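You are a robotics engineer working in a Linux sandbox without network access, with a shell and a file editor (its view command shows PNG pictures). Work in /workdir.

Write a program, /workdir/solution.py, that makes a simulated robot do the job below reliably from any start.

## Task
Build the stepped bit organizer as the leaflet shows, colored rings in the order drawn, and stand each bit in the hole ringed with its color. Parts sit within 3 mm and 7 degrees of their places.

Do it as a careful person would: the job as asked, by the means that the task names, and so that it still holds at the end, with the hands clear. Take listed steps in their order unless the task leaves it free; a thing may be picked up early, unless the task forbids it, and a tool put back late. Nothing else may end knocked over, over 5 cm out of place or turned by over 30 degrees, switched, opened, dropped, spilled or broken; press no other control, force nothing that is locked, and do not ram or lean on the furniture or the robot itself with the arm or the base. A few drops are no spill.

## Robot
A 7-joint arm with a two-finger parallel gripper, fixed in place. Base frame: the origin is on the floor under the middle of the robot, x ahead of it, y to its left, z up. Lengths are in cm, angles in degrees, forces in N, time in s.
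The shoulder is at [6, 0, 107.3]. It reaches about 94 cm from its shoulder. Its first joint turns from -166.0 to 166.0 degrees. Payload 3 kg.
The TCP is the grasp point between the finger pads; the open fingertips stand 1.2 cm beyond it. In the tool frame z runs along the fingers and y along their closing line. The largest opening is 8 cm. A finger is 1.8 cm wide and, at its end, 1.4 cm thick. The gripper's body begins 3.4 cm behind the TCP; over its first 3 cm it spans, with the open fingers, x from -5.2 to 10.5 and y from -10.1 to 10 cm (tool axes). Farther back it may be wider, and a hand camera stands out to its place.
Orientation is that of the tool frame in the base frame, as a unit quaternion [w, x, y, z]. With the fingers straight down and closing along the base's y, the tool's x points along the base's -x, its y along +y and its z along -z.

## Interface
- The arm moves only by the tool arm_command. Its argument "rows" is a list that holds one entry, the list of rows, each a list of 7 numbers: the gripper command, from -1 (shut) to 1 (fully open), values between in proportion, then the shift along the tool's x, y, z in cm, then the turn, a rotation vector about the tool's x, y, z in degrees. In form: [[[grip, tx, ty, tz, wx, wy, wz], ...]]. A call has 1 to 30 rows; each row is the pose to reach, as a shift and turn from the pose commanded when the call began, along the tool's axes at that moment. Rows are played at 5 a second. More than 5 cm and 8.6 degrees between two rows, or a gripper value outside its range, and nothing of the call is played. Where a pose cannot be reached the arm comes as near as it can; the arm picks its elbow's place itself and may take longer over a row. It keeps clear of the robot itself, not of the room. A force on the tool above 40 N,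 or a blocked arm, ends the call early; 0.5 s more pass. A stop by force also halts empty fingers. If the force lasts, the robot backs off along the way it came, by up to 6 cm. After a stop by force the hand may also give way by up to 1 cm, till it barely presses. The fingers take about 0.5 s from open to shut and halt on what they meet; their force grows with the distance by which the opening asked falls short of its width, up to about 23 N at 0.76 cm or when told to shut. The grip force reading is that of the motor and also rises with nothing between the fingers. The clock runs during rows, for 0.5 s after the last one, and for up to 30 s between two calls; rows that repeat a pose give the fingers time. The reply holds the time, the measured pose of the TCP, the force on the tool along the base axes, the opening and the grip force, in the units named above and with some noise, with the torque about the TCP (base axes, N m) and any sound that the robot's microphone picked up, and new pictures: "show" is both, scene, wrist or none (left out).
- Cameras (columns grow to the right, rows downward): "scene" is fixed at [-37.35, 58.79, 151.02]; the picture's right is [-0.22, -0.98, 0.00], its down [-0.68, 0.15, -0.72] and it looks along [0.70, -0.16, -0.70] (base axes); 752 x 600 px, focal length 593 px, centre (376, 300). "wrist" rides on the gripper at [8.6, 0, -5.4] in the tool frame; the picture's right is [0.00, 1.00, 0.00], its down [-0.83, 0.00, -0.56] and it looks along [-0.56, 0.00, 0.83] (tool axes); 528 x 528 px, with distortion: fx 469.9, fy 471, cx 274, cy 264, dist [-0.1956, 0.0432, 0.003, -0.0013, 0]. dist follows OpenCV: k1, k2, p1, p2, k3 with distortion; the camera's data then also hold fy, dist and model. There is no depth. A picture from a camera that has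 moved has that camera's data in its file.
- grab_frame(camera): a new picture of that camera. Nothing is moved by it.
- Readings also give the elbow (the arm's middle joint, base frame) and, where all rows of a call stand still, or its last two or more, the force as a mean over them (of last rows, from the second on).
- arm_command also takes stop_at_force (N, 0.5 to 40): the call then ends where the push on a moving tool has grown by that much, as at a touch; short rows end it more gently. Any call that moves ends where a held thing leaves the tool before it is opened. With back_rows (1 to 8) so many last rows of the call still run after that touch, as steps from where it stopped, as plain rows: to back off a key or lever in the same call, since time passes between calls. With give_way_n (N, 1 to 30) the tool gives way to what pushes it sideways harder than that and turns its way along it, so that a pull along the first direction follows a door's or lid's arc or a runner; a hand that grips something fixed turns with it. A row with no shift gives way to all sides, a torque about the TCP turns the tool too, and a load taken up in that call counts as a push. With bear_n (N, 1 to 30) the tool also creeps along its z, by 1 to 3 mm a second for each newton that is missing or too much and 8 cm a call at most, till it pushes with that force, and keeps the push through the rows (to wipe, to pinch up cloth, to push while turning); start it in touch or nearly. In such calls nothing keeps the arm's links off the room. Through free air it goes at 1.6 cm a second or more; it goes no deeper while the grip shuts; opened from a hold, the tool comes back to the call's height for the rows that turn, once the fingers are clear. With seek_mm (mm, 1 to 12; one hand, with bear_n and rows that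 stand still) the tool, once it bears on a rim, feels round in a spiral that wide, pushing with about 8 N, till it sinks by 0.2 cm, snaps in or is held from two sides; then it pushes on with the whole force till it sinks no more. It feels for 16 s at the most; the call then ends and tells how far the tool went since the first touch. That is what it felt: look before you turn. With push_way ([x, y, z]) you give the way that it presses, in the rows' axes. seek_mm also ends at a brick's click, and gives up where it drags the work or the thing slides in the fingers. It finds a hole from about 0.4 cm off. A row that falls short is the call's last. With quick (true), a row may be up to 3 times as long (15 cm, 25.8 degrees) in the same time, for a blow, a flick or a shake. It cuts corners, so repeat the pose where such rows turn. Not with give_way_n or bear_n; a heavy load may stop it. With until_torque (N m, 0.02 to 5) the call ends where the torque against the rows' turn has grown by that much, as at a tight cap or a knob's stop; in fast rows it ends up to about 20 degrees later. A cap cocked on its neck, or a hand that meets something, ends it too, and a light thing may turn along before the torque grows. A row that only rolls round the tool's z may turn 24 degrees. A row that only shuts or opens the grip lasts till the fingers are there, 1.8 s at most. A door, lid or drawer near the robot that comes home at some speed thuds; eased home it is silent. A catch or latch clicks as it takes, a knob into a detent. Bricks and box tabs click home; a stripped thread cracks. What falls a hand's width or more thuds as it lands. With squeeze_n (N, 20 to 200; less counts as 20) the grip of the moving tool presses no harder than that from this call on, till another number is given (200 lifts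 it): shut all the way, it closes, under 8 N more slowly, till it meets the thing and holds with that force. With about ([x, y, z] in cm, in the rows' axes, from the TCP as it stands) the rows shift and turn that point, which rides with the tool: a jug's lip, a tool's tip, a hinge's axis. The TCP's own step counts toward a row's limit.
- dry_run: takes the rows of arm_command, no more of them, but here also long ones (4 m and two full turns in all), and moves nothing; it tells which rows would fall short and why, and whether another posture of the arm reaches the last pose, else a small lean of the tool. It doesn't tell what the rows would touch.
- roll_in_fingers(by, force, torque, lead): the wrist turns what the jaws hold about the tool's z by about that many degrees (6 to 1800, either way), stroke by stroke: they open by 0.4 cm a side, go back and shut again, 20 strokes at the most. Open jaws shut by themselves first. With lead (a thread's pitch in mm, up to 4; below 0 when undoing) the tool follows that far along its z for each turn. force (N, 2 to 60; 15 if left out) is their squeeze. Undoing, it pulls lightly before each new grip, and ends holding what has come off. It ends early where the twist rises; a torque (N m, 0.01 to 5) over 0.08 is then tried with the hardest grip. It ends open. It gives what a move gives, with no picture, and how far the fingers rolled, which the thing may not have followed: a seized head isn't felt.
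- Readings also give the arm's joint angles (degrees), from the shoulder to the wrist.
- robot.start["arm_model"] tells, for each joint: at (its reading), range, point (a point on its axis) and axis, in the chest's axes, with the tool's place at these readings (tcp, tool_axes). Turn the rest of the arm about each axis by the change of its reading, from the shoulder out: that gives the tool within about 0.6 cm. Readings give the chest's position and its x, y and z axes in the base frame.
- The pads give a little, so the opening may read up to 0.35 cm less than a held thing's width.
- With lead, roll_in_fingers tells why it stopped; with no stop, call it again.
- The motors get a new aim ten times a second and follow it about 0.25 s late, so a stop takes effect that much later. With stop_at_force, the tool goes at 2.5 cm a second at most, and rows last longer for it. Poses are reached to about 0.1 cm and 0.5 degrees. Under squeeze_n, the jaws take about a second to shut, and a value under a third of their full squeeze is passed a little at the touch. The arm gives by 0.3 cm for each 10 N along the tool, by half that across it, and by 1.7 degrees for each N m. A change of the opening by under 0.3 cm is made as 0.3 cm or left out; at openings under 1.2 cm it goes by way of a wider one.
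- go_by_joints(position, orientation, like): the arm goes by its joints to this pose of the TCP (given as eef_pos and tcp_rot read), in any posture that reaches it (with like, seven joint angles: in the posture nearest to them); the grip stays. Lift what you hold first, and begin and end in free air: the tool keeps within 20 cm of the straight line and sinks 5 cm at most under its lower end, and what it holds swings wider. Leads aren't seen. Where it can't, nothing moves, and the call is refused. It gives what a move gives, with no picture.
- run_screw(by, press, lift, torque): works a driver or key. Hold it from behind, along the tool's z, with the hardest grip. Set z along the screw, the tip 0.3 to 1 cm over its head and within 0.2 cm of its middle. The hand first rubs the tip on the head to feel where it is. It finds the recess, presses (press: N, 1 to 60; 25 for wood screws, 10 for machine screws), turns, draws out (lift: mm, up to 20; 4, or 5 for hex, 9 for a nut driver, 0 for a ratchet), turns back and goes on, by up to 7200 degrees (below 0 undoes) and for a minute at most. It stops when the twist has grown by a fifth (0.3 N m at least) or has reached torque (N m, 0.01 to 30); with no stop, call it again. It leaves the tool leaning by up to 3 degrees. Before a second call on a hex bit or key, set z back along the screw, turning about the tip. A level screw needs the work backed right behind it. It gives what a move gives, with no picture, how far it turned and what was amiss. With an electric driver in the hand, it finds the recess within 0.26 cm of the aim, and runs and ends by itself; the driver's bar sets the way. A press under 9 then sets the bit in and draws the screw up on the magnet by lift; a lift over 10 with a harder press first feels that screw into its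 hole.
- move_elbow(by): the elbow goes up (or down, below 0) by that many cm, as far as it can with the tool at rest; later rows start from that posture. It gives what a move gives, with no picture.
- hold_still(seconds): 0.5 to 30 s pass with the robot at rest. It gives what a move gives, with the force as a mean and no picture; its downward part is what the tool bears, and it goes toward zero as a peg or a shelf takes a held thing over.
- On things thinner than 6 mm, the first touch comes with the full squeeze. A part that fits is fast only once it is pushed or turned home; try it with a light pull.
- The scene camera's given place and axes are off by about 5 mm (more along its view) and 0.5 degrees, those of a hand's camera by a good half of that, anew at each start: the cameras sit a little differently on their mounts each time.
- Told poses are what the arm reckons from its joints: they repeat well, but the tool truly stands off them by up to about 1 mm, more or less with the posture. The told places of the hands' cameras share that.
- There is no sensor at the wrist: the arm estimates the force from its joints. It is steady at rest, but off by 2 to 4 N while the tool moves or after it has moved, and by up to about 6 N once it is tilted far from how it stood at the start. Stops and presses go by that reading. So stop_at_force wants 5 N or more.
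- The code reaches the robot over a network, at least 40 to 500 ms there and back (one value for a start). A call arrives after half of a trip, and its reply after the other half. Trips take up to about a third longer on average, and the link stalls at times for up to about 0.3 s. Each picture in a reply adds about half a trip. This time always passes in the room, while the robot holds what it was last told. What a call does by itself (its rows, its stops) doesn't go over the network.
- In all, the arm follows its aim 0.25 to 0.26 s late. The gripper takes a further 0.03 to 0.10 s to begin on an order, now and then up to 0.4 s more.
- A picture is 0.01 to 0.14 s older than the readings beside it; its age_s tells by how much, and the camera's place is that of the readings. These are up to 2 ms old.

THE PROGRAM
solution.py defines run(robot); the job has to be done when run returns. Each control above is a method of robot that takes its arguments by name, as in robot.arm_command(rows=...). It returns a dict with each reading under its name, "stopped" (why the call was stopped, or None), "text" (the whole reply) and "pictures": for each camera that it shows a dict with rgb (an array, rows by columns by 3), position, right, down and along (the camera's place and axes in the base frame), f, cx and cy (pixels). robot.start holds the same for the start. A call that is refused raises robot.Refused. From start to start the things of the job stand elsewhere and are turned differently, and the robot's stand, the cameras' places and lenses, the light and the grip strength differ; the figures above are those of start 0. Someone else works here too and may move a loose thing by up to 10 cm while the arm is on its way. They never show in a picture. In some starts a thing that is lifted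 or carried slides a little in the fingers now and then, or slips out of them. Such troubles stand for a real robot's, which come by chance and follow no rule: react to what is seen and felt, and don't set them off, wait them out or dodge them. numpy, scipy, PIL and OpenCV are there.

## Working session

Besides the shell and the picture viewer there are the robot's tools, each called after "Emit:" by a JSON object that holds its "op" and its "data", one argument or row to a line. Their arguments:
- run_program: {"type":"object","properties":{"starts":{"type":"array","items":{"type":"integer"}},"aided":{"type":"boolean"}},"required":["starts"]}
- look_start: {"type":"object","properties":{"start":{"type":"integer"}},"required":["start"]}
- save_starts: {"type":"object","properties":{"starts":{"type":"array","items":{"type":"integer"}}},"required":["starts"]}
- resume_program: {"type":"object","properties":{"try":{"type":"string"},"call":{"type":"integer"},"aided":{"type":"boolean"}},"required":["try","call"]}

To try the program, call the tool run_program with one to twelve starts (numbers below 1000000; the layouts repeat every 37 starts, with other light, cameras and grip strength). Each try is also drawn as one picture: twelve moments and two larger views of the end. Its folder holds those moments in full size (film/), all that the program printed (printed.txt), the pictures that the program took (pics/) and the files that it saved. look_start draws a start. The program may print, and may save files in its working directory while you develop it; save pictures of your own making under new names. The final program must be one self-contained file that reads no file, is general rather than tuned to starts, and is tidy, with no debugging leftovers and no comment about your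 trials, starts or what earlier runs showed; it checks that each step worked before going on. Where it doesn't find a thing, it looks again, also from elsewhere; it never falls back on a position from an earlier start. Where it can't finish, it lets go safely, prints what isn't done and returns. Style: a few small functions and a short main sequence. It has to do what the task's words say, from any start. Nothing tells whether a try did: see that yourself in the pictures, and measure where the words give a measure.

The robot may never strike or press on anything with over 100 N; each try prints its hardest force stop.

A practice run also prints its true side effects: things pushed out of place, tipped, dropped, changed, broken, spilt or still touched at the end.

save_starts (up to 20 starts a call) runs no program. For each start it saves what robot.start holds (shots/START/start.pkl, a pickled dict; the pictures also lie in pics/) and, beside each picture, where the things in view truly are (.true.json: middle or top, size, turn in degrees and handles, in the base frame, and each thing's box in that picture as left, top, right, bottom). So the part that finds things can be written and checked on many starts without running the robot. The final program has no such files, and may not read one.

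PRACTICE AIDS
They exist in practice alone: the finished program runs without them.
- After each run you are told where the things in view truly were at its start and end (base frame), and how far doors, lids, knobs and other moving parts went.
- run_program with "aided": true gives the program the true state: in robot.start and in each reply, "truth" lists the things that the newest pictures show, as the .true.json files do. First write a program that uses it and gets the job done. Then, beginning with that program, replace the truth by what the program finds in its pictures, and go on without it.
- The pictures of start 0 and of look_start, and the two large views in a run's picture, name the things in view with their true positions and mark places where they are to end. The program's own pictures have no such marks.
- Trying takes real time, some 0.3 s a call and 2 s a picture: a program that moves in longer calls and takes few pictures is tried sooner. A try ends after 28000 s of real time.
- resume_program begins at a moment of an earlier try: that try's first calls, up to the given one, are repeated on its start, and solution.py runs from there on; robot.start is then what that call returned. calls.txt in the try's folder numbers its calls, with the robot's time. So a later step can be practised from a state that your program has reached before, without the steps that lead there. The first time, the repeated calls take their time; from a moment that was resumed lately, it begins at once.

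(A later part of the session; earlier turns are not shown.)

```bash
cd /workdir; cat src/a_model.py src/b_kit.py
```

```text
"""Builds the stepped bit organizer and stands each bit in the hole ringed with its colour.

Lengths are in cm and angles in degrees. A pose is a 4 x 4 matrix, in the robot's base frame unless
said otherwise. Every part is located by fitting the edges of its model to the hand camera's
pictures: before it is taken, while it is held and after it has been set down.
"""
from collections import namedtuple
from functools import cached_property
from itertools import chain, islice, product

import cv2
import numpy as np
from numpy.linalg import inv, norm
from scipy.ndimage import gaussian_filter1d
from scipy.optimize import least_squares, linear_sum_assignment
from scipy.spatial.transform import Rotation


# ------------------------------------------------------------------------------------------ poses

def shift(x=0.0, y=0.0, z=0.0):
    pose = np.eye(4)
    pose[:3, 3] = x, y, z
    return pose


def turn(x=0.0, y=0.0, z=0.0):
    pose = np.eye(4)
    pose[:3, :3] = cv2.Rodrigues(np.radians([x, y, z]))[0]
    return pose


def from_vector(vector):
    return shift(*vector[:3]) @ turn(*vector[3:6])


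def to_vector(pose):
    return np.r_[pose[:3, 3], Rotation.from_matrix(pose[:3, :3]).as_rotvec(degrees=True)]


def apply(pose, points):
    return np.asarray(points, float) @ pose[:3, :3].T + pose[:3, 3]


def bearing(vector):
    return np.degrees(np.arctan2(vector[1], vector[0]))


def lean(pose):
    """The angle between the pose's z axis and the vertical."""
    return np.degrees(np.arccos(np.clip(pose[2, 2], -1, 1)))


def wrap(angle):
    return (angle + 180) % 360 - 180


def near(pose, other, distance, angle):
    difference = to_vector(inv(pose) @ other)
    return norm(difference[:3]) < distance and norm(difference[3:]) < angle


def circle(radius, count=12):
    angles = np.linspace(0, 2 * np.pi, count, endpoint=False)
    return radius * np.c_[np.cos(angles), np.sin(angles), 0 * angles]


# ----------------------------------------------------------------------------------------- shapes

class Solid:
    """A box, or a cylinder about its z axis."""

    def __init__(self, pose, half, is_round=False):
        self.pose, self.half, self.is_round = pose, np.array(half, float), is_round
        self.inverse = inv(pose)

    def moved(self, pose):
        return Solid(pose @ self.pose, self.half, self.is_round)

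    def distance(self, points):
        local = apply(self.inverse, points)
        beyond = np.abs(local) - self.half
        if self.is_round:
            beyond = np.c_[norm(local[:, :2], axis=1) - self.half[0], beyond[:, 2]]
        return norm(np.maximum(beyond, 0), axis=1) + np.minimum(beyond.max(1), 0)

    def hides(self, points, eye, margin):
        """Whether the solid, grown by the margin, stands between each point and the eye."""
        start = apply(self.inverse, eye)
        way = apply(self.inverse, points) - start + 1e-9
        half = self.half + margin
        ends = np.array([-half - start, half - start])[:, None] / way
        enter, leave = ends.min(0).max(1), ends.max(0).min(1)
        if self.is_round:
            square = (way[:, :2] ** 2).sum(1)
            middle = -way[:, :2] @ start[:2] / square
            chord = np.sqrt(np.maximum(middle ** 2 - (start[:2] @ start[:2] - half[0] ** 2) / square, 0))
            enter, leave = np.maximum(enter, middle - chord), np.minimum(leave, middle + chord)
        return np.maximum(enter, 0) < np.minimum(leave, 1 - 4 * max(margin, 0) / norm(way, axis=1))

    def skin(self, step):
        """Points on the surface of the solid's box."""
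        axes = [np.linspace(-h, h, int(2 * h / step) + 2) for h in self.half]
        points = np.array(list(product(*axes)))
        return apply(self.pose, points[(np.abs(points) >= self.half).any(1)])


def clearance(points, solids):
    """The least distance between the points and the solids, as far as it is under 3 cm."""
    middle = points.mean(0, keepdims=True)
    reach = norm(points - middle, axis=1).max() + 3
    return min([3] + [solid.distance(points).min() for solid in solids if solid.distance(middle)[0] < reach])


def box(x, y, z):
    return Solid(shift(*np.mean([x, y, z], 1)), np.ptp([x, y, z], axis=1) / 2)


def rod(radius, z, y=0.0):
    return Solid(shift(0, y, np.mean(z)), (radius, radius, np.ptp(z) / 2), True)


def loop(corners):
    return list(zip(corners, np.roll(corners, 1, axis=0)))


def rectangle(x, y, z):
    return loop([(x[0], y[0], z), (x[1], y[0], z), (x[1], y[1], z), (x[0], y[1], z)])


def prism(x, section):
    """The edges of a section in y and z that is drawn out along x."""
    near, far = ([(end, y, z) for y, z in section] for end in x)
    return loop(near) + loop(far) + list(zip(near, far))


class Shape:
    """Solids, and the edges that show: lines, level circles (x, y, z, r) and the flanks of round
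    pieces, which are given by their two rims."""

    def __init__(self, solids, lines=(), circles=(), flanks=()):
        self.solids, self.lines, self.circles, self.flanks = solids, list(lines), circles, flanks

    def at(self, pose):
        return [solid.moved(pose) for solid in self.solids]

    @cached_property
    def skin(self):
        return np.vstack([solid.skin(0.7) for solid in self.solids])

    def flank_lines(self, eye):
        for (x, y, z0, r0), (_, _, z1, r1) in self.flanks:
            across = eye[:2] - (x, y)
            cosine = (r0 + (r1 - r0) / (z1 - z0) * (eye[2] - z0)) / norm(across)
            for sign in (-1, 1) if abs(cosine) < 1 else ():
                angle = np.radians(bearing(across)) + sign * np.arccos(cosine)
                yield [(x + r * np.cos(angle), y + r * np.sin(angle), z) for z, r in ((z0, r0), (z1, r1))]

    def outline(self, eye):
        """Points on the edges that face the eye and the edges' directions, in the shape's frame."""
        points, tangents = [], []
        for a, b in np.array(self.lines + list(self.flank_lines(eye)), float):
            count = int(norm(b - a) / (0.01 * norm((a + b) / 2 - eye)))
            points.append(np.linspace(a, b, count + 2)[1:-1])
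            tangents.append(np.tile((b - a) / norm(b - a), (count, 1)))
        for x, y, z, r in self.circles:
            spokes = circle(1, int(700 * r / norm(eye - (x, y, z))))
            points.append(spokes * r + (x, y, z))
            tangents.append(np.cross((0, 0, 1), spokes))
        points, tangents = np.vstack(points), np.vstack(tangents)
        shown = ~np.any([solid.hides(points, eye, -0.02) for solid in self.solids], axis=0)
        return points[shown], tangents[shown]


# ---------------------------------------------------------------------------------------- the kit

# The station's frame lies in the middle of the base's top: x runs to the right, y to the leaflet.
BASE_HEIGHT, MAT_Z, BENCH_Z = 77.4, -1.9, -3.4
SLOT_X, SLOT_DEPTH, STEP_LENGTH, STEP_RISE, PEG_HEIGHT = 11.9, 1.2, 4.6, 2.4, 1.2
RAIL_HALF, RAIL_HEIGHT, RING_RADIUS = (13.1, 1.6), 2.0, 1.2
HOLE_DEPTH, SHANK_RADIUS, SHANK_LENGTH = 1.6, 0.16, 3.3
BLOCK_PLACE = shift(30, -3.25, 0.1)
BLOCK_HOLES = [shift(x, y, -HOLE_DEPTH) for x, y in product((-5, 0, 5), (-8.25, -2.75, 2.75, 8.25))]

# The leaflet's rails from the front to the back: the rings' pitch and their colours from the left.
LEAFLET = {"five hole rail": (4.4, ("pink", "green", "orange", "blue", "grey")),
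           "four hole rail": (5.2, ("brown", "black", "red", "purple")),
           "three hole rail": (6.4, ("white", "yellow", "teal"))}

# Each head's profile as (height over the tip, radius).
HEADS = {"pink": ((3.3, 0.8), (4.23, 0.8), (5.5, 0.2)),
         "green": ((3.3, 0.65), (5.1, 0.65)),
         "orange": ((3.3, 0.7), (4.72, 0.7), (5.5, 0.2)),
         "blue": ((3.3, 0.95), (4.2, 0.95)),
         "grey": ((3.3, 0.5), (3.7, 0.8), (4.7, 0.8)),
         "brown": ((3.3, 0.75), (4.9, 0.75)),
         "black": ((3.3, 0.65), (4.7, 0.65)),
         "red": ((3.3, 1.1), (4.3, 1.1)),
         "purple": ((3.3, 0.9), (3.5, 1.1), (4.3, 1.1), (4.5, 0.9)),
         "white": ((3.3, 1.0), (4.6, 1.0)),
         "yellow": ((3.3, 1.0), (3.5, 1.2), (4.2, 1.2), (4.4, 1.0)),
         "teal": ((3.3, 0.65), (4.52, 0.65), (5.7, 0.2))}

# Colours against the pale wood, as logarithms: of the green light, of red to green and of blue to green.
COLOURS = {"pink": (-0.7, 0.6, 0.95), "green": (-0.4, -1.45, -0.2), "orange": (-0.9, 0.85, -0.55),
           "blue": (-0.9, -1.1, 1.8), "grey": (-0.5, -0.4, 0.7), "brown": (-1.5, 0.2, 0.35),
           "black": (-1.6, -0.35, 0.6), "red": (-1.4, 1.3, 0.6), "purple": (-1.2, 0.1, 1.85),
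           "white": (0.6, -0.35, 0.6), "yellow": (0.4, -0.1, -1.3), "teal": (-0.6, -1.7, 0.6),
           "wood": (0, 0, 0), "mat": (-1.4, -0.85, 0.5), "bench": (-0.9, 0.1, 0.05)}


def slab_shape(half, depth, marks=(), circles=()):
    """A box under its frame's origin, with further lines and circles on it."""
    x, y = (-half[0], half[0]), (-half[1], half[1])
    edges = prism(x, [(y[0], 0), (y[1], 0), (y[1], -depth), (y[0], -depth)])
    return Shape([box(x, y, (-depth, 0))], edges + list(marks), circles)


def side_shape():
    """A stepped side over the middle of its foot; the steps rise along y."""
    ends, tops = STEP_LENGTH * (np.arange(4) - 1.5), STEP_RISE * np.arange(1, 4)
    section = [(ends[0], 0)] + [(ends[i + k], tops[i]) for i in range(3) for k in (0, 1)] + [(ends[3], 0)]
    solids = [box((-0.6, 0.6), (ends[i], ends[3]), (0, tops[i])) for i in range(3)]
    solids += [rod(0.29, (top, top + PEG_HEIGHT), end + STEP_LENGTH / 2) for end, top in zip(ends, tops)]
    return Shape(solids, prism((-0.585, 0.585), section))


def ring_places(rail):
    pitch, colours = LEAFLET[rail]
    return {colour: pitch * (i - (len(colours) - 1) / 2) for i, colour in enumerate(colours)}


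def rail_shape(rail):
    circles = [(x, 0, 0, r) for x in ring_places(rail).values() for r in (RING_RADIUS, 0.36)]
    return slab_shape(RAIL_HALF, RAIL_HEIGHT, circles=circles)


def bit_shape(colour):
    """A bit that stands on the tip of its shank. The tip's small rim counts sixfold, since the aim
    depends on it; a cone meets its cylinder without a visible edge."""
    rims = [(0, 0, z, r) for z, r in HEADS[colour]]
    shank = [(0, 0, z, SHANK_RADIUS) for z in (0, SHANK_LENGTH)]
    flanks = [shank] + list(zip(rims, rims[1:]))
    slices = [np.linspace(a, b, 2 + int(abs(a[3] - b[3]) / 0.25)) for a, b in flanks]
    solids = [rod(min(a[3], b[3]), (a[2], b[2])) for ends in slices for a, b in zip(ends, ends[1:])]
    return Shape(solids, circles=shank[:1] * 6 + (rims[::2] if len(rims) == 3 else rims), flanks=flanks)


BASE = slab_shape((13.8, 8.2), 1.8, [line for x in (-SLOT_X, SLOT_X)
                                     for line in rectangle((x - 0.64, x + 0.64), (-6.95, 6.95), 0)])
BLOCK = slab_shape((7.5, 10.75), 2.0)
MAT = box((-40, 40), (-20.2, 9.8), (BENCH_Z, MAT_Z))
FURNITURE = [MAT, box((-70, 70), (-22, 33), (BENCH_Z - 8, BENCH_Z)), box((-99, 99), (31, 40), (BENCH_Z, 60)),
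             box((-23, 23), (-0.5, 1), (0, 33)).moved(shift(0, 13, BENCH_Z) @ turn(x=-33))]
HEADROOM = box((-70, 70), (-22, 33), (BENCH_Z, 0.3))

# The hand, in the tool's frame.
FINGERS_DOWN = turn(y=180)
CAMERA_MOUNT = shift(8.62, 0, -5.42) @ turn(y=-34.22) @ turn(z=90)
HAND_BODY = [box((-2.1, 2.1), (-10.1, 10.1), (-10, -3.5)), box((-5.2, -2.1), (-1.5, 1.5), (-8.5, -4.3)),
             box((-1.5, 1.5), (-1.5, 1.5), (-2.6, 0)).moved(CAMERA_MOUNT), box((-4.5, 4.5), (-4.5, 4.5), (-16, -10))]
BODY_SKIN = np.vstack([solid.skin(0.8) for solid in HAND_BODY] + [box((-8, 8), (-8, 8), (-28, -16)).skin(3)])
FINGER = [box((-0.9, 0.9), (0, 1.4), (-0.8, 1.2)), box((-1, 1), (0.8, 2.1), (-2.0, -0.8)),
          box((-1.1, 1.1), (0, 2.7), (-3.6, -2.0))]
FINGER_SKIN = np.vstack([solid.skin(0.4) for solid in FINGER])


def finger_poses(opening):
    return [turn(z=angle) @ shift(y=opening / 2) for angle in (0, 180)]


def finger_skin(opening):
    return np.vstack([apply(pose, FINGER_SKIN) for pose in finger_poses(opening)])


# ------------------------------------------------------------------------------------------ parts

# The tool's pose on a part, the part's width there, a cost, and whether the pads lie flat on it.
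Grip = namedtuple("Grip", "pose width cost square", defaults=[True])

# Where a part is put, how far it sinks in there, and the (shape, pose) pairs that the camera aims by.
Place = namedtuple("Place", "pose entry marks", defaults=[0, ()])


def variants(pose, width, cost, pitches, square=True):
    """A grip with the camera to either side, and pitched about the closing line."""
    return [Grip(pose @ FINGERS_DOWN @ turn(z=flip) @ turn(y=pitch), width, cost + abs(pitch) / 20, square)
            for flip in (0, 180) for pitch in pitches]


class Part:
    """A loose part with its goal on the base. While its pose is None, `lost` tells where to look first.

    entry, hover, play: how far it sinks into its place, how high it waits over it and how far it may be off
    aside: where the hand stands to see the place beside the held part
    lies, attitudes: how it may be found lying, and how it may be set down to be taken anew
    """
    colour, spins, attitudes, rings = "wood", [np.eye(4)], (), ()
    rest_spots = [(x, -14) for x in (-22, -8, 8, 22)]

    def __init__(self, name, shape, goal):
        self.name, self.shape, self.goal = name, shape, goal
        self.pose, self.lost, self.done = None, None, False

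    def lose(self, pose):
        self.pose, self.lost, self.done = None, pose, False

    def swatches(self, pose):
        """Coloured patches, each as its colour, a circle of points on it, and points on plain wood beside it."""
        return []

    def miss(self, pose, wanted):
        """How far the part's key points lie from where they are wanted, at the most, along each axis."""
        return np.abs(apply(inv(wanted) @ pose, self.key_points) - self.key_points).max(0)

    def grounded(self, attitude):
        """The pose in that attitude that stands on the origin."""
        points = apply(attitude, self.shape.skin)
        return shift(*-(points.min(0) + points.max(0))[:2] / 2, -points[:, 2].min()) @ attitude


class Side(Part):
    entry, hover, play, aside = SLOT_DEPTH, 0.35, 0.06, shift(4.5, 2.5, -1.5)
    key_points, spread = np.array([(0, -6.9, 0), (0, 6.9, 0)]), (0.1, 0.1, 0.05, 0.3, 0.5, 0.3)
    sight, levels, wide_spread = 40, [MAT_Z], (0.6, 0.6, 0.6, 4, 4, 4)
    lies, attitudes = [turn(y=angle) for angle in (0, 62, -62, 90, -90, 35, -35)], [turn(z=90)]
    grips = variants(shift(0, 3.6, 5.8) @ turn(z=90), 1.2, 0, (0, 15, -15, 30))
    grips += [grip for sign, (angle, lift) in product((-1, 1), ((15, 0), (30, 0.3), (42, 0.5), (42, 1.05), (52, 1.05)))
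              for grip in variants(shift(sign * lift, 4.6, 6.4) @ turn(y=sign * angle), STEP_LENGTH, lift, [0], False)]

    def __init__(self, name, sign):
        super().__init__(name, side_shape(), shift(sign * SLOT_X, 0, -SLOT_DEPTH))
        self.parking = shift(sign * 18.5, -3, -3)


class Rail(Part):
    entry, hover, play, aside = PEG_HEIGHT, 0.4, 0.1, shift(6, 3.5, -4)
    key_points, spread = np.array([(x, 0, -RAIL_HEIGHT) for x in (-SLOT_X, SLOT_X)]), (0.3, 0.3, 0.3, 4, 1, 1)
    sight, levels, wide_spread = 48, [MAT_Z - 0.5], (0.5, 0.5, 0.6, 6, 2, 1.5)
    lies = [turn(x=angle) for angle in (0, 28, -28, 90, -90, 180)]
    attitudes = [turn(x=angle) for angle in (0, 46, -46)]
    faces = [shift(z=-1) @ turn(x=90 * k) @ shift(z=(1.0, 1.6)[k % 2]) for k in range(4)]
    grips = [grip for x in (0, 3, -3, 6, -6) for grip in variants(shift(x, 0, -0.35), 3.2, abs(x) / 3, (0, 15, -15, 30))]
    grips += [grip for k, face in enumerate(faces) for x, roll in product((0, 4, -4, 8, -8), (0, 12, -12, 22, -22))
              for grip in variants(face @ shift(x, 0, 0.1) @ turn(x=roll), (3.2, 2.0)[k % 2] + abs(roll) / 45,
                                   abs(x) / 3 + abs(roll) / 4, (0, 15, -15, 30), False)]

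    def __init__(self, name, step):
        height = STEP_RISE * (step + 1) - SLOT_DEPTH + RAIL_HEIGHT
        super().__init__(name, rail_shape(name), shift(0, STEP_LENGTH * (step - 1), height))
        self.rings = [(colour, rod(RING_RADIUS, (0, 0.01)).moved(shift(x))) for colour, x in ring_places(name).items()]

    def swatches(self, pose):
        beside = np.vstack([circle(0.3, 6) + (x, 0, 0) for x in (-1.7, 1.7)])
        return [("wood" if k else colour, *(apply(pose @ face @ shift(x), points) for points in (circle(0.75), beside)))
                for k, face in enumerate(self.faces) for colour, x in ring_places(self.name).items()]


class Bit(Part):
    entry, hover, play, aside = HOLE_DEPTH, 0.85, 0.15, None
    key_points, spread = np.zeros((1, 3)), (0.08, 0.08, 0.02, 1.0, 1.0, 0.01)
    sight, levels, wide_spread = 28, [MAT_Z, 0], (0.3, 0.3, 0.3, 8, 8, 0.01)
    lies, spins = [turn(y=-83)], [turn(z=angle) for angle in range(0, 360, 15)]
    attitudes, rest_spots = [turn(y=-85)], [(-28, -6), (-28, -14)]

    def __init__(self, colour, rail):
        self.colour, self.rail, self.hole = colour, rail, shift(ring_places(rail.name)[colour], 0, -HOLE_DEPTH)
        super().__init__(colour + " bit", bit_shape(colour), rail.goal @ self.hole)
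        width = 2 * max(radius for _, radius in HEADS[colour])
        self.grips = [Grip(shift(z=3.85) @ FINGERS_DOWN @ turn(y=pitch) @ shift(z=-0.35), width, abs(pitch) / 10)
                      for pitch in (0, -8, -15, 12, 20, 28, 36, 42, 48)]
        self.grips += [Grip(shift(1.65 - width / 2, 0, 3.95) @ FINGERS_DOWN @ turn(y=pitch), width, 5, False)
                       for pitch in (36, 42, 48, 60, 72, 84, 100)]

    def swatches(self, pose):
        head, wood = circle(0.45) + (0, 0, 3.95), circle(1.42) + (0, 0, HOLE_DEPTH + 0.03)
        return [(self.colour, apply(pose, head), apply(pose, wood))] if lean(pose) < 10 else []
```

```bash
cd /workdir; cat src/c_vision.py src/d_arm.py
```

```text
# ----------------------------------------------------------------------------------------- vision

class View:
    """One picture, with the pose of its camera and what the hand hides in it."""

    def __init__(self, picture):
        self.light = (picture["rgb"].astype(np.float32) / 255) ** 2.2
        self.size = np.array(self.light.shape[1::-1])
        self.focal = np.array([picture["f"], picture.get("fy", picture["f"])])
        self.centre = np.array([picture["cx"], picture["cy"]])
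        self.lens = picture.get("dist", np.zeros(5))
        axes = np.array([picture["right"], picture["down"], picture["along"]]).T
        self.pose = shift(*picture["position"])
        self.pose[:3, :3] = Rotation.from_matrix(axes).as_matrix()
        self.hand, self.fingers = None, []

    def mount_on(self, hand_position, mount, gap):
        """Takes the hand's turn from the camera's finer reading, then puts the camera on its true mount."""
        self.hand = self.pose @ inv(CAMERA_MOUNT)
        self.hand[:3, 3] = hand_position
        self.pose = self.hand @ mount
        self.fingers = [solid.moved(self.hand @ pose) for pose in finger_poses(gap) for solid in FINGER]
        return self

    def pixels(self, local):
        """Where points of the camera's frame appear."""
        flat = np.clip(local[..., :2] / np.maximum(local[..., 2:], 1e-3), -1.2, 1.2)
        k1, k2, p1, p2, k3 = self.lens
        square = (flat ** 2).sum(-1, keepdims=True)
        gain = 1 + square * (k1 + square * (k2 + square * k3)) + 2 * flat @ [[p2], [p1]]
        return (flat * gain + square * [p2, p1]) * self.focal + self.centre

    def project(self, points):
        return self.pixels(apply(inv(self.pose), points))

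    def shows(self, points, others=(), margin=0.05):
        pixels = self.project(points)
        shown = ((pixels > 5) & (pixels < self.size - 6)).all(1)
        for solid in [*others, *self.fingers]:
            shown &= ~solid.hides(points, self.pose[:3, 3], margin)
        return shown

    @staticmethod
    def read(image, pixels):
        rows = pixels.astype(np.float32).reshape(len(pixels), -1, 2)
        values = cv2.remap(image, rows, None, cv2.INTER_LINEAR, borderMode=cv2.BORDER_REPLICATE)
        return values.reshape(pixels.shape[:-1] + image.shape[2:])

    @cached_property
    def tones(self):
        return np.log(cv2.GaussianBlur(self.light, (0, 0), 1.2) + 0.003)

    @cached_property
    def colours(self):
        return self.tones @ np.float32([[0, 1, 0], [1, -1, -1], [0, 0, 1]])

    def colour_at(self, points, others=()):
        """The median colour of the points, or None where most of them are hidden."""
        shown = self.shows(points, others, margin=-0.02)
        if shown.mean() > 0.5:
            return np.median(self.read(self.colours, self.project(points[shown])), axis=0)

    @cached_property
    def edge_maps(self):
        """How clear an edge is at each pixel, for eight directions of its normal."""
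        dy, dx = np.gradient(self.tones, axis=(0, 1))
        slopes = np.array([norm(dx * np.cos(a) + dy * np.sin(a), axis=2) for a in np.arange(8) * np.pi / 8])
        slopes = np.maximum(slopes - np.roll(slopes, 4, axis=0), 0)
        return np.array([cv2.GaussianBlur(s ** 2 / (s ** 2 + 0.08 ** 2), (0, 0), 1.0) for s in slopes])

    def edge_offsets(self, pixels, normals, reach):
        """The distance along each normal to the best edge within reach, and a weight for it."""
        across, along = np.arange(-reach - 3, reach + 3.1, 0.5), np.arange(-2, 3)
        grid = (pixels[:, None, None] + across[:, None, None] * normals[:, None, None]
                + along[:, None] * (normals[:, ::-1] * (1, -1))[:, None, None])
        profiles = self.read(self.light, grid).mean(2)
        slope = norm(gaussian_filter1d(profiles, 1.6, axis=1, order=1), axis=2)
        slope /= profiles.mean((1, 2))[:, None] + 0.005
        peaks = (slope >= np.roll(slope, 1, 1)) & (slope > np.roll(slope, -1, 1)) & (np.abs(across) <= reach)
        best = np.argmax(slope * peaks * np.exp(-(across / reach) ** 2), axis=1)
        rows = np.arange(len(best))
        before, top, after = (slope[rows, (best + k) % len(across)] for k in (-1, 0, 1))
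        offsets = across[best] + 0.25 * (before - after) / np.minimum(before - 2 * top + after, -1e-9)
        weights = peaks[rows, best] * top ** 2 / (top ** 2 + 0.05 ** 2)
        return np.clip(offsets, -reach, reach), weights


class Trace:
    """The visible edge points of a (shape, pose) piece in a view, and how they move with the unknowns.
    seat(view, x) takes points from the base frame, where the piece is expected, to the camera's."""

    def __init__(self, piece, view, seat, x, others):
        (shape, pose), local = piece, seat(view, x)
        points, tangents = shape.outline(inv(local @ pose)[:3, 3])
        points, tangents = apply(pose, points), tangents @ pose[:3, :3].T
        shown = view.shows(apply(view.pose @ local, points), others)
        points, tangents = points[shown], tangents[shown]
        self.view, self.pixels = view, view.pixels(apply(local, points))
        ahead = view.pixels(apply(local, points + 0.01 * tangents)) - self.pixels
        self.normals = ahead[:, ::-1] * (1, -1) / (norm(ahead, axis=1)[:, None] + 1e-12)
        self.motion = np.array([view.pixels(apply(seat(view, x + 1e-3 * unit), points)) - self.pixels
                                for unit in np.eye(len(x))]) / 1e-3

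    def clarity(self, changes):
        """The summed clarity of the picture's edges under the trace, for many changes of the unknowns."""
        moved = np.clip(np.rint(self.pixels + np.tensordot(changes, self.motion, 1)), 0, self.view.size - 1)
        columns, rows = np.moveaxis(moved.astype(int), -1, 0)
        direction = np.rint(np.arctan2(self.normals[:, 1], self.normals[:, 0]) * 8 / np.pi).astype(int) % 8
        return self.view.edge_maps[direction, rows, columns].sum(1)

    def misses(self, reach):
        offsets, weights = self.view.edge_offsets(self.pixels, self.normals, reach)
        return np.c_[(self.motion * self.normals).sum(2).T, offsets, weights]


def vote(traces, spread):
    """Draws changes of the unknowns at random and closes in on the one that covers most edges."""
    random, count = np.random.default_rng(0), sum(len(trace.pixels) for trace in traces)
    changes = np.zeros((1, len(spread)))
    for scale, keep in ((1, 60), (0.35, 30), (0.15, 10), (0.06, 1)):
        changes = np.r_[changes, np.resize(changes, (2000, len(spread)))
                        + scale * spread * random.normal(size=(2000, len(spread)))]
        score = sum(trace.clarity(changes) for trace in traces) / count
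        changes = changes[np.argsort(0.002 * ((changes / spread) ** 2).sum(1) - score)[:keep]]
    return changes[0]


def align(pieces, views, seat, spread, others=(), wide=True):
    """The unknowns, of the given prior spread, that lay the edges of the (shape, pose) pieces on those
    of the pictures, and the share of their visible edges that the pictures then confirm."""
    spread = np.array(spread, float)
    x = np.zeros(len(spread))
    for reach in [None, 5, 3, 2, 2] if wide else [3, 2]:
        traces = [trace for view in views for piece in pieces
                  if len((trace := Trace(piece, view, seat, x, others)).pixels)]
        if sum(len(trace.pixels) for trace in traces) < 12:
            return 0 * x, 0.0
        if reach is None:
            x = vote(traces, spread)
            continue
        table = np.vstack([trace.misses(reach) for trace in traces])
        slopes, offsets, weights, change = table[:, :-2], table[:, -2], table[:, -1], 0 * x
        for _ in range(8):
            trust = 0.2 * weights / (1 + ((offsets - slopes @ change) / (0.25 * reach)) ** 2)
            change = np.linalg.solve(slopes.T * trust @ slopes + np.diag(spread ** -2),
                                     slopes.T @ (trust * offsets) - x / spread ** 2)
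        x = x + change
    return x, np.mean(weights * (np.abs(offsets - slopes @ change) < 0.8))


def fit_together(pieces, views, spread, pivot, others=(), wide=True):
    """The motion that brings the pieces to where they are seen; the spread is along and about the pivot."""
    back = inv(pivot)
    x, support = align(pieces, views, lambda view, x: inv(view.pose) @ pivot @ from_vector(x) @ back,
                       spread, others, wide)
    return pivot @ from_vector(x) @ back, support


def fit(shape, pose, views, spread, others=(), pivot=None, wide=True):
    motion, support = fit_together([(shape, pose)], views, spread, pose if pivot is None else pivot, others, wide)
    return motion @ pose, support


def colour_distance(difference, colour):
    """How far a colour against the wood is from the named one; glare makes that paler or deeper."""
    seen, named = difference * (0.5, 1, 1), np.multiply(COLOURS[colour], (0.5, 1, 1))
    return norm(seen - np.clip(seen @ named / (named @ named + 1e-9), 0.8, 1.6) * named)


def colours_agree(part, pose, views, others):
    """How well the part's visible patches have their colours, from 0 to 1; plain wood proves less."""
    scores, solids = [], part.shape.at(pose) + others
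    for view, (colour, patch, wood) in product(views, part.swatches(pose)):
        normal, sight = np.cross(*(patch[[3, 6]] - patch[0])), view.pose[:3, 3] - patch[0]
        patch, wood = view.colour_at(patch, others), view.colour_at(wood, solids)
        if patch is not None and wood is not None and normal @ sight > 0.3 * norm(normal) * norm(sight):
            scores.append((np.exp(-(colour_distance(patch - wood, colour) / 0.8) ** 4), 1 + 3 * (colour != "wood")))
    if not scores:
        return 0.85
    values, weights = np.transpose(scores)
    return np.average(values, weights=weights) * (1.0 if weights.max() > 1 else 0.85)


def plan_grid(half, step):
    """Level points round the origin, as rows along y and columns along x."""
    x, y = np.meshgrid(*(step * np.arange(-int(h / step), int(h / step) + 1) for h in half))
    return np.dstack([x, y, 0 * x])


def match(view, image, middle, radius, step, pattern, angles, others=()):
    """The level poses at which pattern(pose) matches the image as seen from above, the best first."""
    points = apply(middle, plan_grid((radius, radius), step))
    plan = View.read(image, view.project(points))
    hidden = ~view.shows(points.reshape(-1, 3), others).reshape(points.shape[:2])
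    if hidden.all():
        return []
    plan[hidden] = np.median(plan[~hidden], axis=0)
    plan += np.random.default_rng(0).normal(0, 0.03, plan.shape).astype(np.float32)
    centre, found = len(plan) // 2, []
    for angle in angles:
        turned = cv2.warpAffine(plan, cv2.getRotationMatrix2D((centre, centre), float(angle), 1), plan.shape[:2],
                                borderMode=cv2.BORDER_REPLICATE)
        template = pattern(middle @ turn(z=angle)).astype(np.float32)
        scores = cv2.matchTemplate(turned, template, cv2.TM_CCOEFF_NORMED)
        for _ in range(3):
            _, score, _, corner = cv2.minMaxLoc(scores)
            x, y = step * (np.array(corner) + np.array(template.shape[1::-1]) // 2 - centre)
            found.append((score, middle @ turn(z=angle) @ shift(x, y)))
            cv2.circle(scores, corner, min(template.shape[:2]) // 2, 0, -1)
    return [pose for score, pose in sorted(found, key=lambda entry: -entry[0]) if score > 0.33]


def spot_station(view):
    """The station's rough pose, from the pattern of the green mat with the base and the block on it."""
    points = plan_grid((46, 22), 1.0) + (0, -1, MAT_Z - 0.1)
    flat, raised = points.reshape(-1, 3), points.reshape(-1, 3) + (0, 0, 1)
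    covered = np.min([solid.distance(raised) for solid in BASE.solids + BLOCK.at(BLOCK_PLACE)], axis=0) < 0
    pattern = ((MAT.distance(flat) < 0) & ~covered).reshape(points.shape[:2])
    green = view.tones @ np.float32([-0.5, 1, -0.5])
    green = np.clip(green - np.median(green), 0, 0.4)
    found = match(view, green, shift(45, 10, BASE_HEIGHT - 1), 110, 1.0, lambda _: pattern, np.arange(-180, 30, 1.5))
    return found[0] @ shift(0, 1, 1) if found else None


def spot_part(part, attitude, view, ground, others):
    """Rough poses of the part, lying in that attitude somewhere round the given pose of the ground."""
    resting = part.grounded(attitude)
    size = np.ptp(apply(resting, part.shape.skin), axis=0)
    step, resting = 0.12 + max(size) / 150, shift(z=-size[2] / 2) @ resting
    points = plan_grid(size[:2] / 2 + 0.5 + size[2] / 3, step)

    def pattern(pose):
        eye = apply(inv(pose @ resting), view.pose[:3, 3])
        behind = apply(inv(resting), points.reshape(-1, 3)) * 2 - eye
        colours = np.tile(np.mean([COLOURS["mat"], COLOURS["bench"]], axis=0), (len(behind), 1))
        for colour, solid in [(part.colour, s) for s in part.shape.solids] + list(part.rings) * int(eye[2] > 0):
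            colours[solid.hides(behind, eye, 0)] = COLOURS[colour]
        return cv2.GaussianBlur(colours.reshape(points.shape), (0, 0), 1.0)

    kept = []
    for pose in match(view, view.colours, ground @ shift(z=size[2] / 2), 120 * step, step, pattern,
                      np.arange(0, 360, 75 / max(size)), others):
        if len(kept) < 2 and not any(near(pose, other, 2.5, 15) for other in kept):
            kept.append(pose)
    return [pose @ resting for pose in kept]


def confirm(part, guess, views, spread, others):
    """How well the pictures confirm the part at about the guessed pose, from 0 to 1, and its fitted pose."""
    pose, support = fit(part.shape, guess, views, spread, others, guess @ shift(*part.shape.skin.mean(0)))
    return support * colours_agree(part, pose, views, others), pose


# -------------------------------------------------------------------------------------------- arm

class Setback(Exception):
    """A step has not worked."""


class Arm:
    """The robot's arm. Rows count from the pose last commanded, so that pose is kept as the aim."""

    def __init__(self, robot):
        self.robot, self.reply = robot, robot.start
        self.aim, self.opening, self.mount = self.pose, 8.0, CAMERA_MOUNT
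        self.shoulder = np.add(robot.start["chest position"], robot.start["arm_model"]["point"][1])

    @property
    def pose(self):
        pose = shift(*self.reply["eef_pos"])
        pose[:3, :3] = Rotation.from_quat(np.roll(self.reply["tcp_rot"], -1)).as_matrix()
        return pose

    @property
    def gap(self):
        return self.reply["finger_gap"]

    def outward(self, point):
        return bearing(point - self.shoulder)

    def twist(self, pose):
        """About the last joint's angle at that pose."""
        return wrap(self.outward(pose[:3, 3]) - bearing(pose[:3, 1]) + 135) - 45

    def stretch(self, pose):
        """About how far the wrist is from the shoulder at that pose."""
        flange = apply(pose, (0, 0, -20.7)) - self.shoulder
        along = flange @ pose[:3, 2]
        return np.hypot(along, np.sqrt(flange @ flange - along ** 2) - 8.8)

    def may_reach(self, pose):
        return 22 < self.stretch(pose) < 71.2 and -196 < self.twist(pose) < 106

    def raised(self, pose, height):
        """The pose at that height at least, drawn in towards the shoulder as far as the reach demands."""
        inward = turn(z=self.outward(pose[:3, 3]))[:3, 0] * -0.5
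        poses = (shift(*k * inward[:2], max(height - pose[2, 3], 0)) @ pose for k in range(20))
        return next(filter(self.may_reach, poses), shift(z=max(height - pose[2, 3], 0)) @ pose)

    def line(self, start, end, step=3.0, angle=7.0):
        """Poses along a straight move, with the hand turning the way that its last joint allows."""
        spin = wrap(self.outward(end[:3, 3]) - self.outward(start[:3, 3])) + self.twist(start) - self.twist(end)
        tilt, way = to_vector(inv(turn(z=spin) @ start) @ end)[3:], end[:3, 3] - start[:3, 3]
        count = int(max(norm(way) / step, (abs(spin) + norm(tilt)) / angle)) + 1
        poses = [turn(z=share * spin) @ start @ turn(*share * tilt) for share in np.arange(1, count + 1) / count]
        for i, pose in enumerate(poses):
            pose[:3, 3] = start[:3, 3] + way * (i + 1) / count
        return poses

    def row(self, pose, opening):
        return [float(np.clip(opening / 4 - 1, -1, 1)), *to_vector(inv(self.aim) @ pose).tolist()]

    def reaches(self, waypoints):
        legs = [self.line(start, end, 15, 36) for start, end in zip([self.aim, *waypoints], waypoints)]
        rows = [self.row(pose, self.opening) for leg in legs for pose in leg]
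        return "would fall short" not in self.robot.dry_run(rows=[rows])

    def play(self, poses, **options):
        """Runs through the poses and tells why they were stopped, if they were."""
        for first in range(0, len(poses), 22):
            batch = poses[first:first + 22]
            self.reply = self.robot.arm_command(rows=[[self.row(pose, self.opening) for pose in batch]], **options)
            self.aim = batch[-1]
            if self.reply["stopped"] or not near(self.aim, self.pose, 1.0, 3):
                self.aim = shift(*(self.pose - self.aim)[:3, 3]) @ self.aim
                if not near(self.aim, self.pose, 1.0, 0.7):
                    self.aim = self.pose
                return self.reply["stopped"] or "the arm fell short"

    def move(self, *waypoints, step=3.0):
        legs = [self.line(start, end, step) for start, end in zip([self.aim, *waypoints], waypoints)]
        if reason := self.play([pose for leg in legs for pose in leg + leg[-1:] * (len(leg) > 1)]):
            raise Setback(reason)

    def feel(self, pose, force):
        """Moves gently towards the pose, as far as nothing pushes back with that force."""
        self.play(self.line(self.aim, pose, 0.4), stop_at_force=force)

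    def wiggle(self, centre, radius):
        """Presses lightly, circles and twists about the centre, so that a part on a rim finds its way in."""
        poses = []
        for i in range(1, 22):
            size = min(i / 10, 1) * (i < 20)
            step = turn(z=75 * i) @ shift(size * radius, 0, -0.14) @ turn(z=size * 0.5 * np.sin(1.9 * i) - 75 * i)
            poses.append(centre @ step @ inv(centre) @ self.aim)
        self.play(poses, stop_at_force=14)

    def grip(self, *openings):
        self.reply = self.robot.arm_command(rows=[[self.row(self.aim, opening) for opening in openings]])
        self.opening = openings[-1]

    def look(self):
        """A picture from the hand, once it has settled; the pose read then also corrects the aim."""
        self.reply = self.robot.arm_command(rows=[[self.row(self.aim, self.opening)] * 2], show="wrist")
        view = View(self.reply["pictures"]["wrist"]).mount_on(self.reply["eef_pos"], self.mount, self.gap)
        share = 0.3 if near(self.aim, view.hand, 0.2, 0.7) else 1.0
        self.aim = self.aim @ from_vector(share * to_vector(inv(self.aim) @ view.hand))
        return view

    def viewpoints(self, point, distance, side, elevation):
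        """Poses from which the camera faces the point, lower and lower; side counts from straight outward."""
        for angle in range(elevation, 29, -4):
            camera = turn(z=self.outward(point) + side + 90) @ turn(x=90 + angle) @ shift(z=-distance)
            yield shift(*point) @ camera @ inv(self.mount)
```

```bash
cd /workdir; cat src/e_job.py
```

```text
# -------------------------------------------------------------------------------------- the bench

class Job:
    """The arm, the poses of the station and the base, the parts in the leaflet's order, and what is held."""

    def __init__(self, robot):
        self.arm, self.station, self.base = Arm(robot), None, None
        self.sides = [Side("left side", -1), Side("right side", 1)]
        self.rails = [Rail(name, step) for step, name in enumerate(LEAFLET)]
        self.bits = [Bit(colour, rail) for rail in self.rails[::-1] for colour in LEAFLET[rail.name][1]]
        self.parts = self.sides + self.rails + self.bits
        self.held = self.hold = None

    def at(self, x, y, z=0.0):
        return apply(self.station, (x, y, z))

    def solids(self, *but):
        """The base, the block and the located parts, except those named and the one in the hand."""
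        parts = [part for part in self.parts if part.pose is not None and part not in (self.held, *but)]
        return (BASE.at(self.base) + BLOCK.at(self.station @ BLOCK_PLACE)
                + [solid for part in parts for solid in part.shape.at(part.pose)])

    def obstacles(self, *but):
        return self.solids(*but) + [solid.moved(self.station) for solid in FURNITURE]

    def goal(self, part):
        if isinstance(part, Bit):
            return Place(part.rail.pose @ part.hole, part.entry, [(part.rail.shape, part.rail.pose)])
        sides = [(side.shape, side.pose) for side in self.sides if isinstance(part, Rail)]
        return Place(self.base @ part.goal, part.entry, [(BASE, self.base), *sides])

    def move_base(self, pose):
        """Notes that the base has shifted on the mat, along with all that is built on it."""
        self.base = shift(*pose[:2, 3], self.base[2, 3]) @ turn(z=bearing(pose[:, 0]))
        for part in self.parts:
            if part.done:
                part.pose = self.base @ part.goal

    def rests(self, part):
        """Free places where the part can be set down to be taken anew, in groups from the best to the worst."""
        loose = [s for other in self.parts if other is not part and other.pose is not None
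                 for s in other.shape.at(other.pose)]
        block = self.station @ BLOCK_PLACE
        groups = [[Place(self.station @ shift(*spot, MAT_Z) @ turn(z=angle) @ part.grounded(attitude))
                   for spot in part.rest_spots for angle in (0, 180)] for attitude in part.attitudes]
        if isinstance(part, Bit):
            groups.insert(0, [Place(block @ hole, HOLE_DEPTH, [(BLOCK, block)]) for hole in BLOCK_HOLES])
        return [[place for place in group if clearance(apply(place.pose, part.shape.skin), loose) > 1.5]
                for group in groups]

    def travel(self, pose, lead=0.0):
        """Goes up, across and down to the pose, no higher than the hand, its load and the lead call for."""
        arm, obstacles = self.arm, self.obstacles() + [HEADROOM.moved(self.station)]
        load = [apply(self.hold, self.held.shape.skin)] if self.held else []
        skin = np.vstack([BODY_SKIN, finger_skin(max(arm.gap, arm.opening)), *load])
        for height in min(arm.aim[2, 3], pose[2, 3] + lead) + np.arange(0, 40, 1.0):
            start, end = arm.raised(arm.aim, height), arm.raised(pose, max(height, pose[2, 3] + lead))
            if all(clearance(apply(p, skin), obstacles) > 1.4 for p in [start, *arm.line(start, end, 2)]):
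                return arm.move(start, end, pose, step=2.5 if self.held else 4.0)
        raise Setback("there is no free way")

    def look_at(self, point, distance, side=0, elevation=58):
        arm, obstacles = self.arm, self.obstacles()
        for farther, share in product((0, 6, 12), (1, 0.6, 0.3, 0)):
            for pose in arm.viewpoints(point, distance + farther, side * share, elevation):
                skin = apply(pose, np.vstack([BODY_SKIN, finger_skin(8)]))
                if arm.may_reach(pose) and clearance(skin, obstacles) > 2.5 and arm.reaches([pose]):
                    self.travel(pose)
                    return arm.look()
        raise Setback("there is no viewpoint")


# ---------------------------------------------------------------------------------------- finding

def station_sightings(job, robot):
    """Rough poses of the station: from the scene camera, then from the hand, raised and swung round."""
    arm = job.arm
    arm.move(shift(z=max(108 - arm.aim[2, 3], 0)) @ arm.aim)
    yield spot_station(View(robot.start["pictures"]["scene"]))
    for direction in (30, -20, 80, -70):
        arm.move(shift(*arm.shoulder) @ turn(z=direction) @ shift(38, 0, 20) @ FINGERS_DOWN)
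        yield spot_station(View(robot.grab_frame(camera="scene")["pictures"]["scene"]))
        yield spot_station(arm.look())


def find_station(job, robot):
    for rough in station_sightings(job, robot):
        if rough is not None:
            job.station = job.base = rough
            view = job.look_at(job.at(0, -2), 44)
            job.station, support = fit(BASE, rough, [view], (1.5, 1.5, 0.4, 0.3, 0.3, 1.5))
            if support > 0.6:
                job.base = job.station
                return view
    raise Setback("the base is not found")


def calibrate(job, overview):
    """Finds the hand camera's true mount along with the base's pose, from views all round the base."""
    for side in job.sides:
        side.pose = job.station @ side.parking
    views = [overview] + [job.look_at(job.at(x, 0), distance, side)
                          for x, distance, side in ((6, 27, 85), (10, 21, 0), (-6, 27, -85), (-10, 21, 0))]
    pieces, others = [(BASE, job.station)], [s for side in job.sides for s in side.shape.at(side.pose)]
    station, mount = job.station, job.arm.mount
    for view in views:
        view.seen = fit_together(pieces, [view], (0.6, 0.6, 0.5, 0.4, 0.4, 0.5), station, others)[0]

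    def seat(view, x):
        return inv(view.hand @ mount @ from_vector(x[6:])) @ level @ from_vector(x[:6]) @ inv(station)

    level = shift(*station[:2, 3], BASE_HEIGHT) @ turn(z=bearing(station[:, 0]))
    spread = np.array([1, 1, 0.04, 0.02, 0.02, 1, 0.4, 0.4, 0.5, 0.4, 0.4, 0.4])
    corners = [(x, y, 0) for x in (-10, 10) for y in (-7, 7)]

    def misses(x):
        points = apply(station, corners)
        pixels = [view.pixels(apply(seat(view, x), points)) - view.project(apply(view.seen, points)) for view in views]
        return np.r_[np.ravel(pixels), x / spread]

    x = least_squares(misses, np.zeros(12), loss="soft_l1").x
    change, support = align(pieces, views, lambda view, change: seat(view, x + change), spread / 2, others, False)
    x += change
    job.station, job.arm.mount = level @ from_vector(x[:6]), mount @ from_vector(x[6:])
    job.base = job.station
    note("calibrate", x, support)
    if support < 0.6:
        raise Setback("the hand camera could not be calibrated")
    for side in job.sides:
        side.pose = job.station @ side.parking


def survey_bits(job):
    """Tells by the heads' colours which of the unlocated bits stands in which of the block's holes."""
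    block = job.station @ BLOCK_PLACE
    views = [job.look_at(apply(block, (0, 0, 2)), 33, side, 66) for side in (0, 50)]
    top = apply(block, plan_grid((7, 10), 1).reshape(-1, 3))
    bits = [bit for bit in job.bits if bit.pose is None]
    distances = np.zeros((len(bits), len(BLOCK_HOLES)))
    for view, (k, hole) in product(views, enumerate(BLOCK_HOLES)):
        head, wood = view.colour_at(apply(block @ hole, circle(0.45) + (0, 0, 3.95))), view.colour_at(top)
        if head is not None and wood is not None:
            distances[:, k] += [colour_distance(head - wood, bit.colour) / len(views) for bit in bits]
    for i, k in zip(*linear_sum_assignment(distances ** 2)):
        note("bit", bits[i].colour, k, distances[i, k])
        if distances[i, k] < 0.8:
            bits[i].pose = block @ BLOCK_HOLES[k]


def sockets(job, part):
    """The poses in which the part stands in one of the free holes or slots that take it."""
    if isinstance(part, Bit):
        poses = [job.station @ BLOCK_PLACE @ hole for hole in BLOCK_HOLES]
        poses += [job.goal(bit).pose for bit in job.bits if bit.rail.done]
    else:
        poses = [job.base @ part.goal] + ([job.station @ part.parking] if isinstance(part, Side) else [])
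    taken = [other.pose[:3, 3] for other in job.parts if other.pose is not None]
    return [pose for pose in poses if all(norm(pose[:3, 3] - point) > 1 for point in taken)]


def guesses(job, part, views, point):
    """Groups of rough poses of the part round the point, the likelier ones first."""
    others = job.solids()
    yield [pose for pose in sockets(job, part) if norm(pose[:2, 3] - point[:2]) < 8]
    for attitude in part.lies:
        yield [guess for view in views for level in part.levels
               for guess in spot_part(part, attitude, view, shift(*point[:2], BASE_HEIGHT + level), others)]


def plausible(job, part, pose):
    """Whether the part would there stand in a socket, or else rest on something without cutting into it."""
    if any(near(pose, socket, 1.5, 15) for socket in sockets(job, part)):
        return True
    points = np.vstack([part.shape.skin] + [solid.pose[:3, 3] for solid in part.shape.solids])
    return abs(clearance(apply(pose, points), job.obstacles())) < 0.5


def locate(job, part, views, point):
    """Gives the part the plausible pose round the point that the views confirm best, if there is one."""
    others, best, found = job.solids(), 0.5, None
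    for group in guesses(job, part, views, point):
        for guess in group:
            score, pose = confirm(part, guess, views, part.wide_spread, others)
            if score > best and plausible(job, part, pose):
                best, found = score, pose
        if best > 0.68:
            break
    part.pose = found
    note("locate", part.name, best, None if part.pose is None else inv(job.station) @ part.pose)


def search(job, part):
    """Looks where the part was last seen, then all over the bench; other lost parts are noted on the way."""
    points = [job.at(x, y, MAT_Z) for x, y in ((-36, -3), (-12, -6), (12, -6), (34, -3), (-52, 8), (52, 0))]
    if part.lost is not None:
        last = np.r_[part.lost[:2, 3], points[0][2]]
        points = [last] + sorted(points, key=lambda point: norm(point - last))
    job.arm.opening = 8
    for point in points:
        views = [job.look_at(point, part.sight, side, 64) for side in (-40, 40)]
        for other in [part] + [rail for rail in job.rails if isinstance(part, Rail) and rail is not part]:
            if other.pose is None:
                locate(job, other, views, point)
        if part.pose is not None:
            return
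    raise Setback("it is not found")


def inspect(job, part, views):
    """Measures the part anew; it counts as lost if it is not about where it was."""
    score, pose = confirm(part, part.pose, views, part.spread, job.solids(part) + [MAT.moved(job.station)])
    note("inspect", part.name, score, inv(part.pose) @ pose)
    if score < 0.4:
        part.lose(part.pose)
        raise Setback("it is not where it was")
    part.pose = pose


def seated(job, part):
    goal = job.goal(part).pose
    return part.miss(part.pose, goal).max() < 0.3 and lean(inv(goal) @ part.pose) < 6
```

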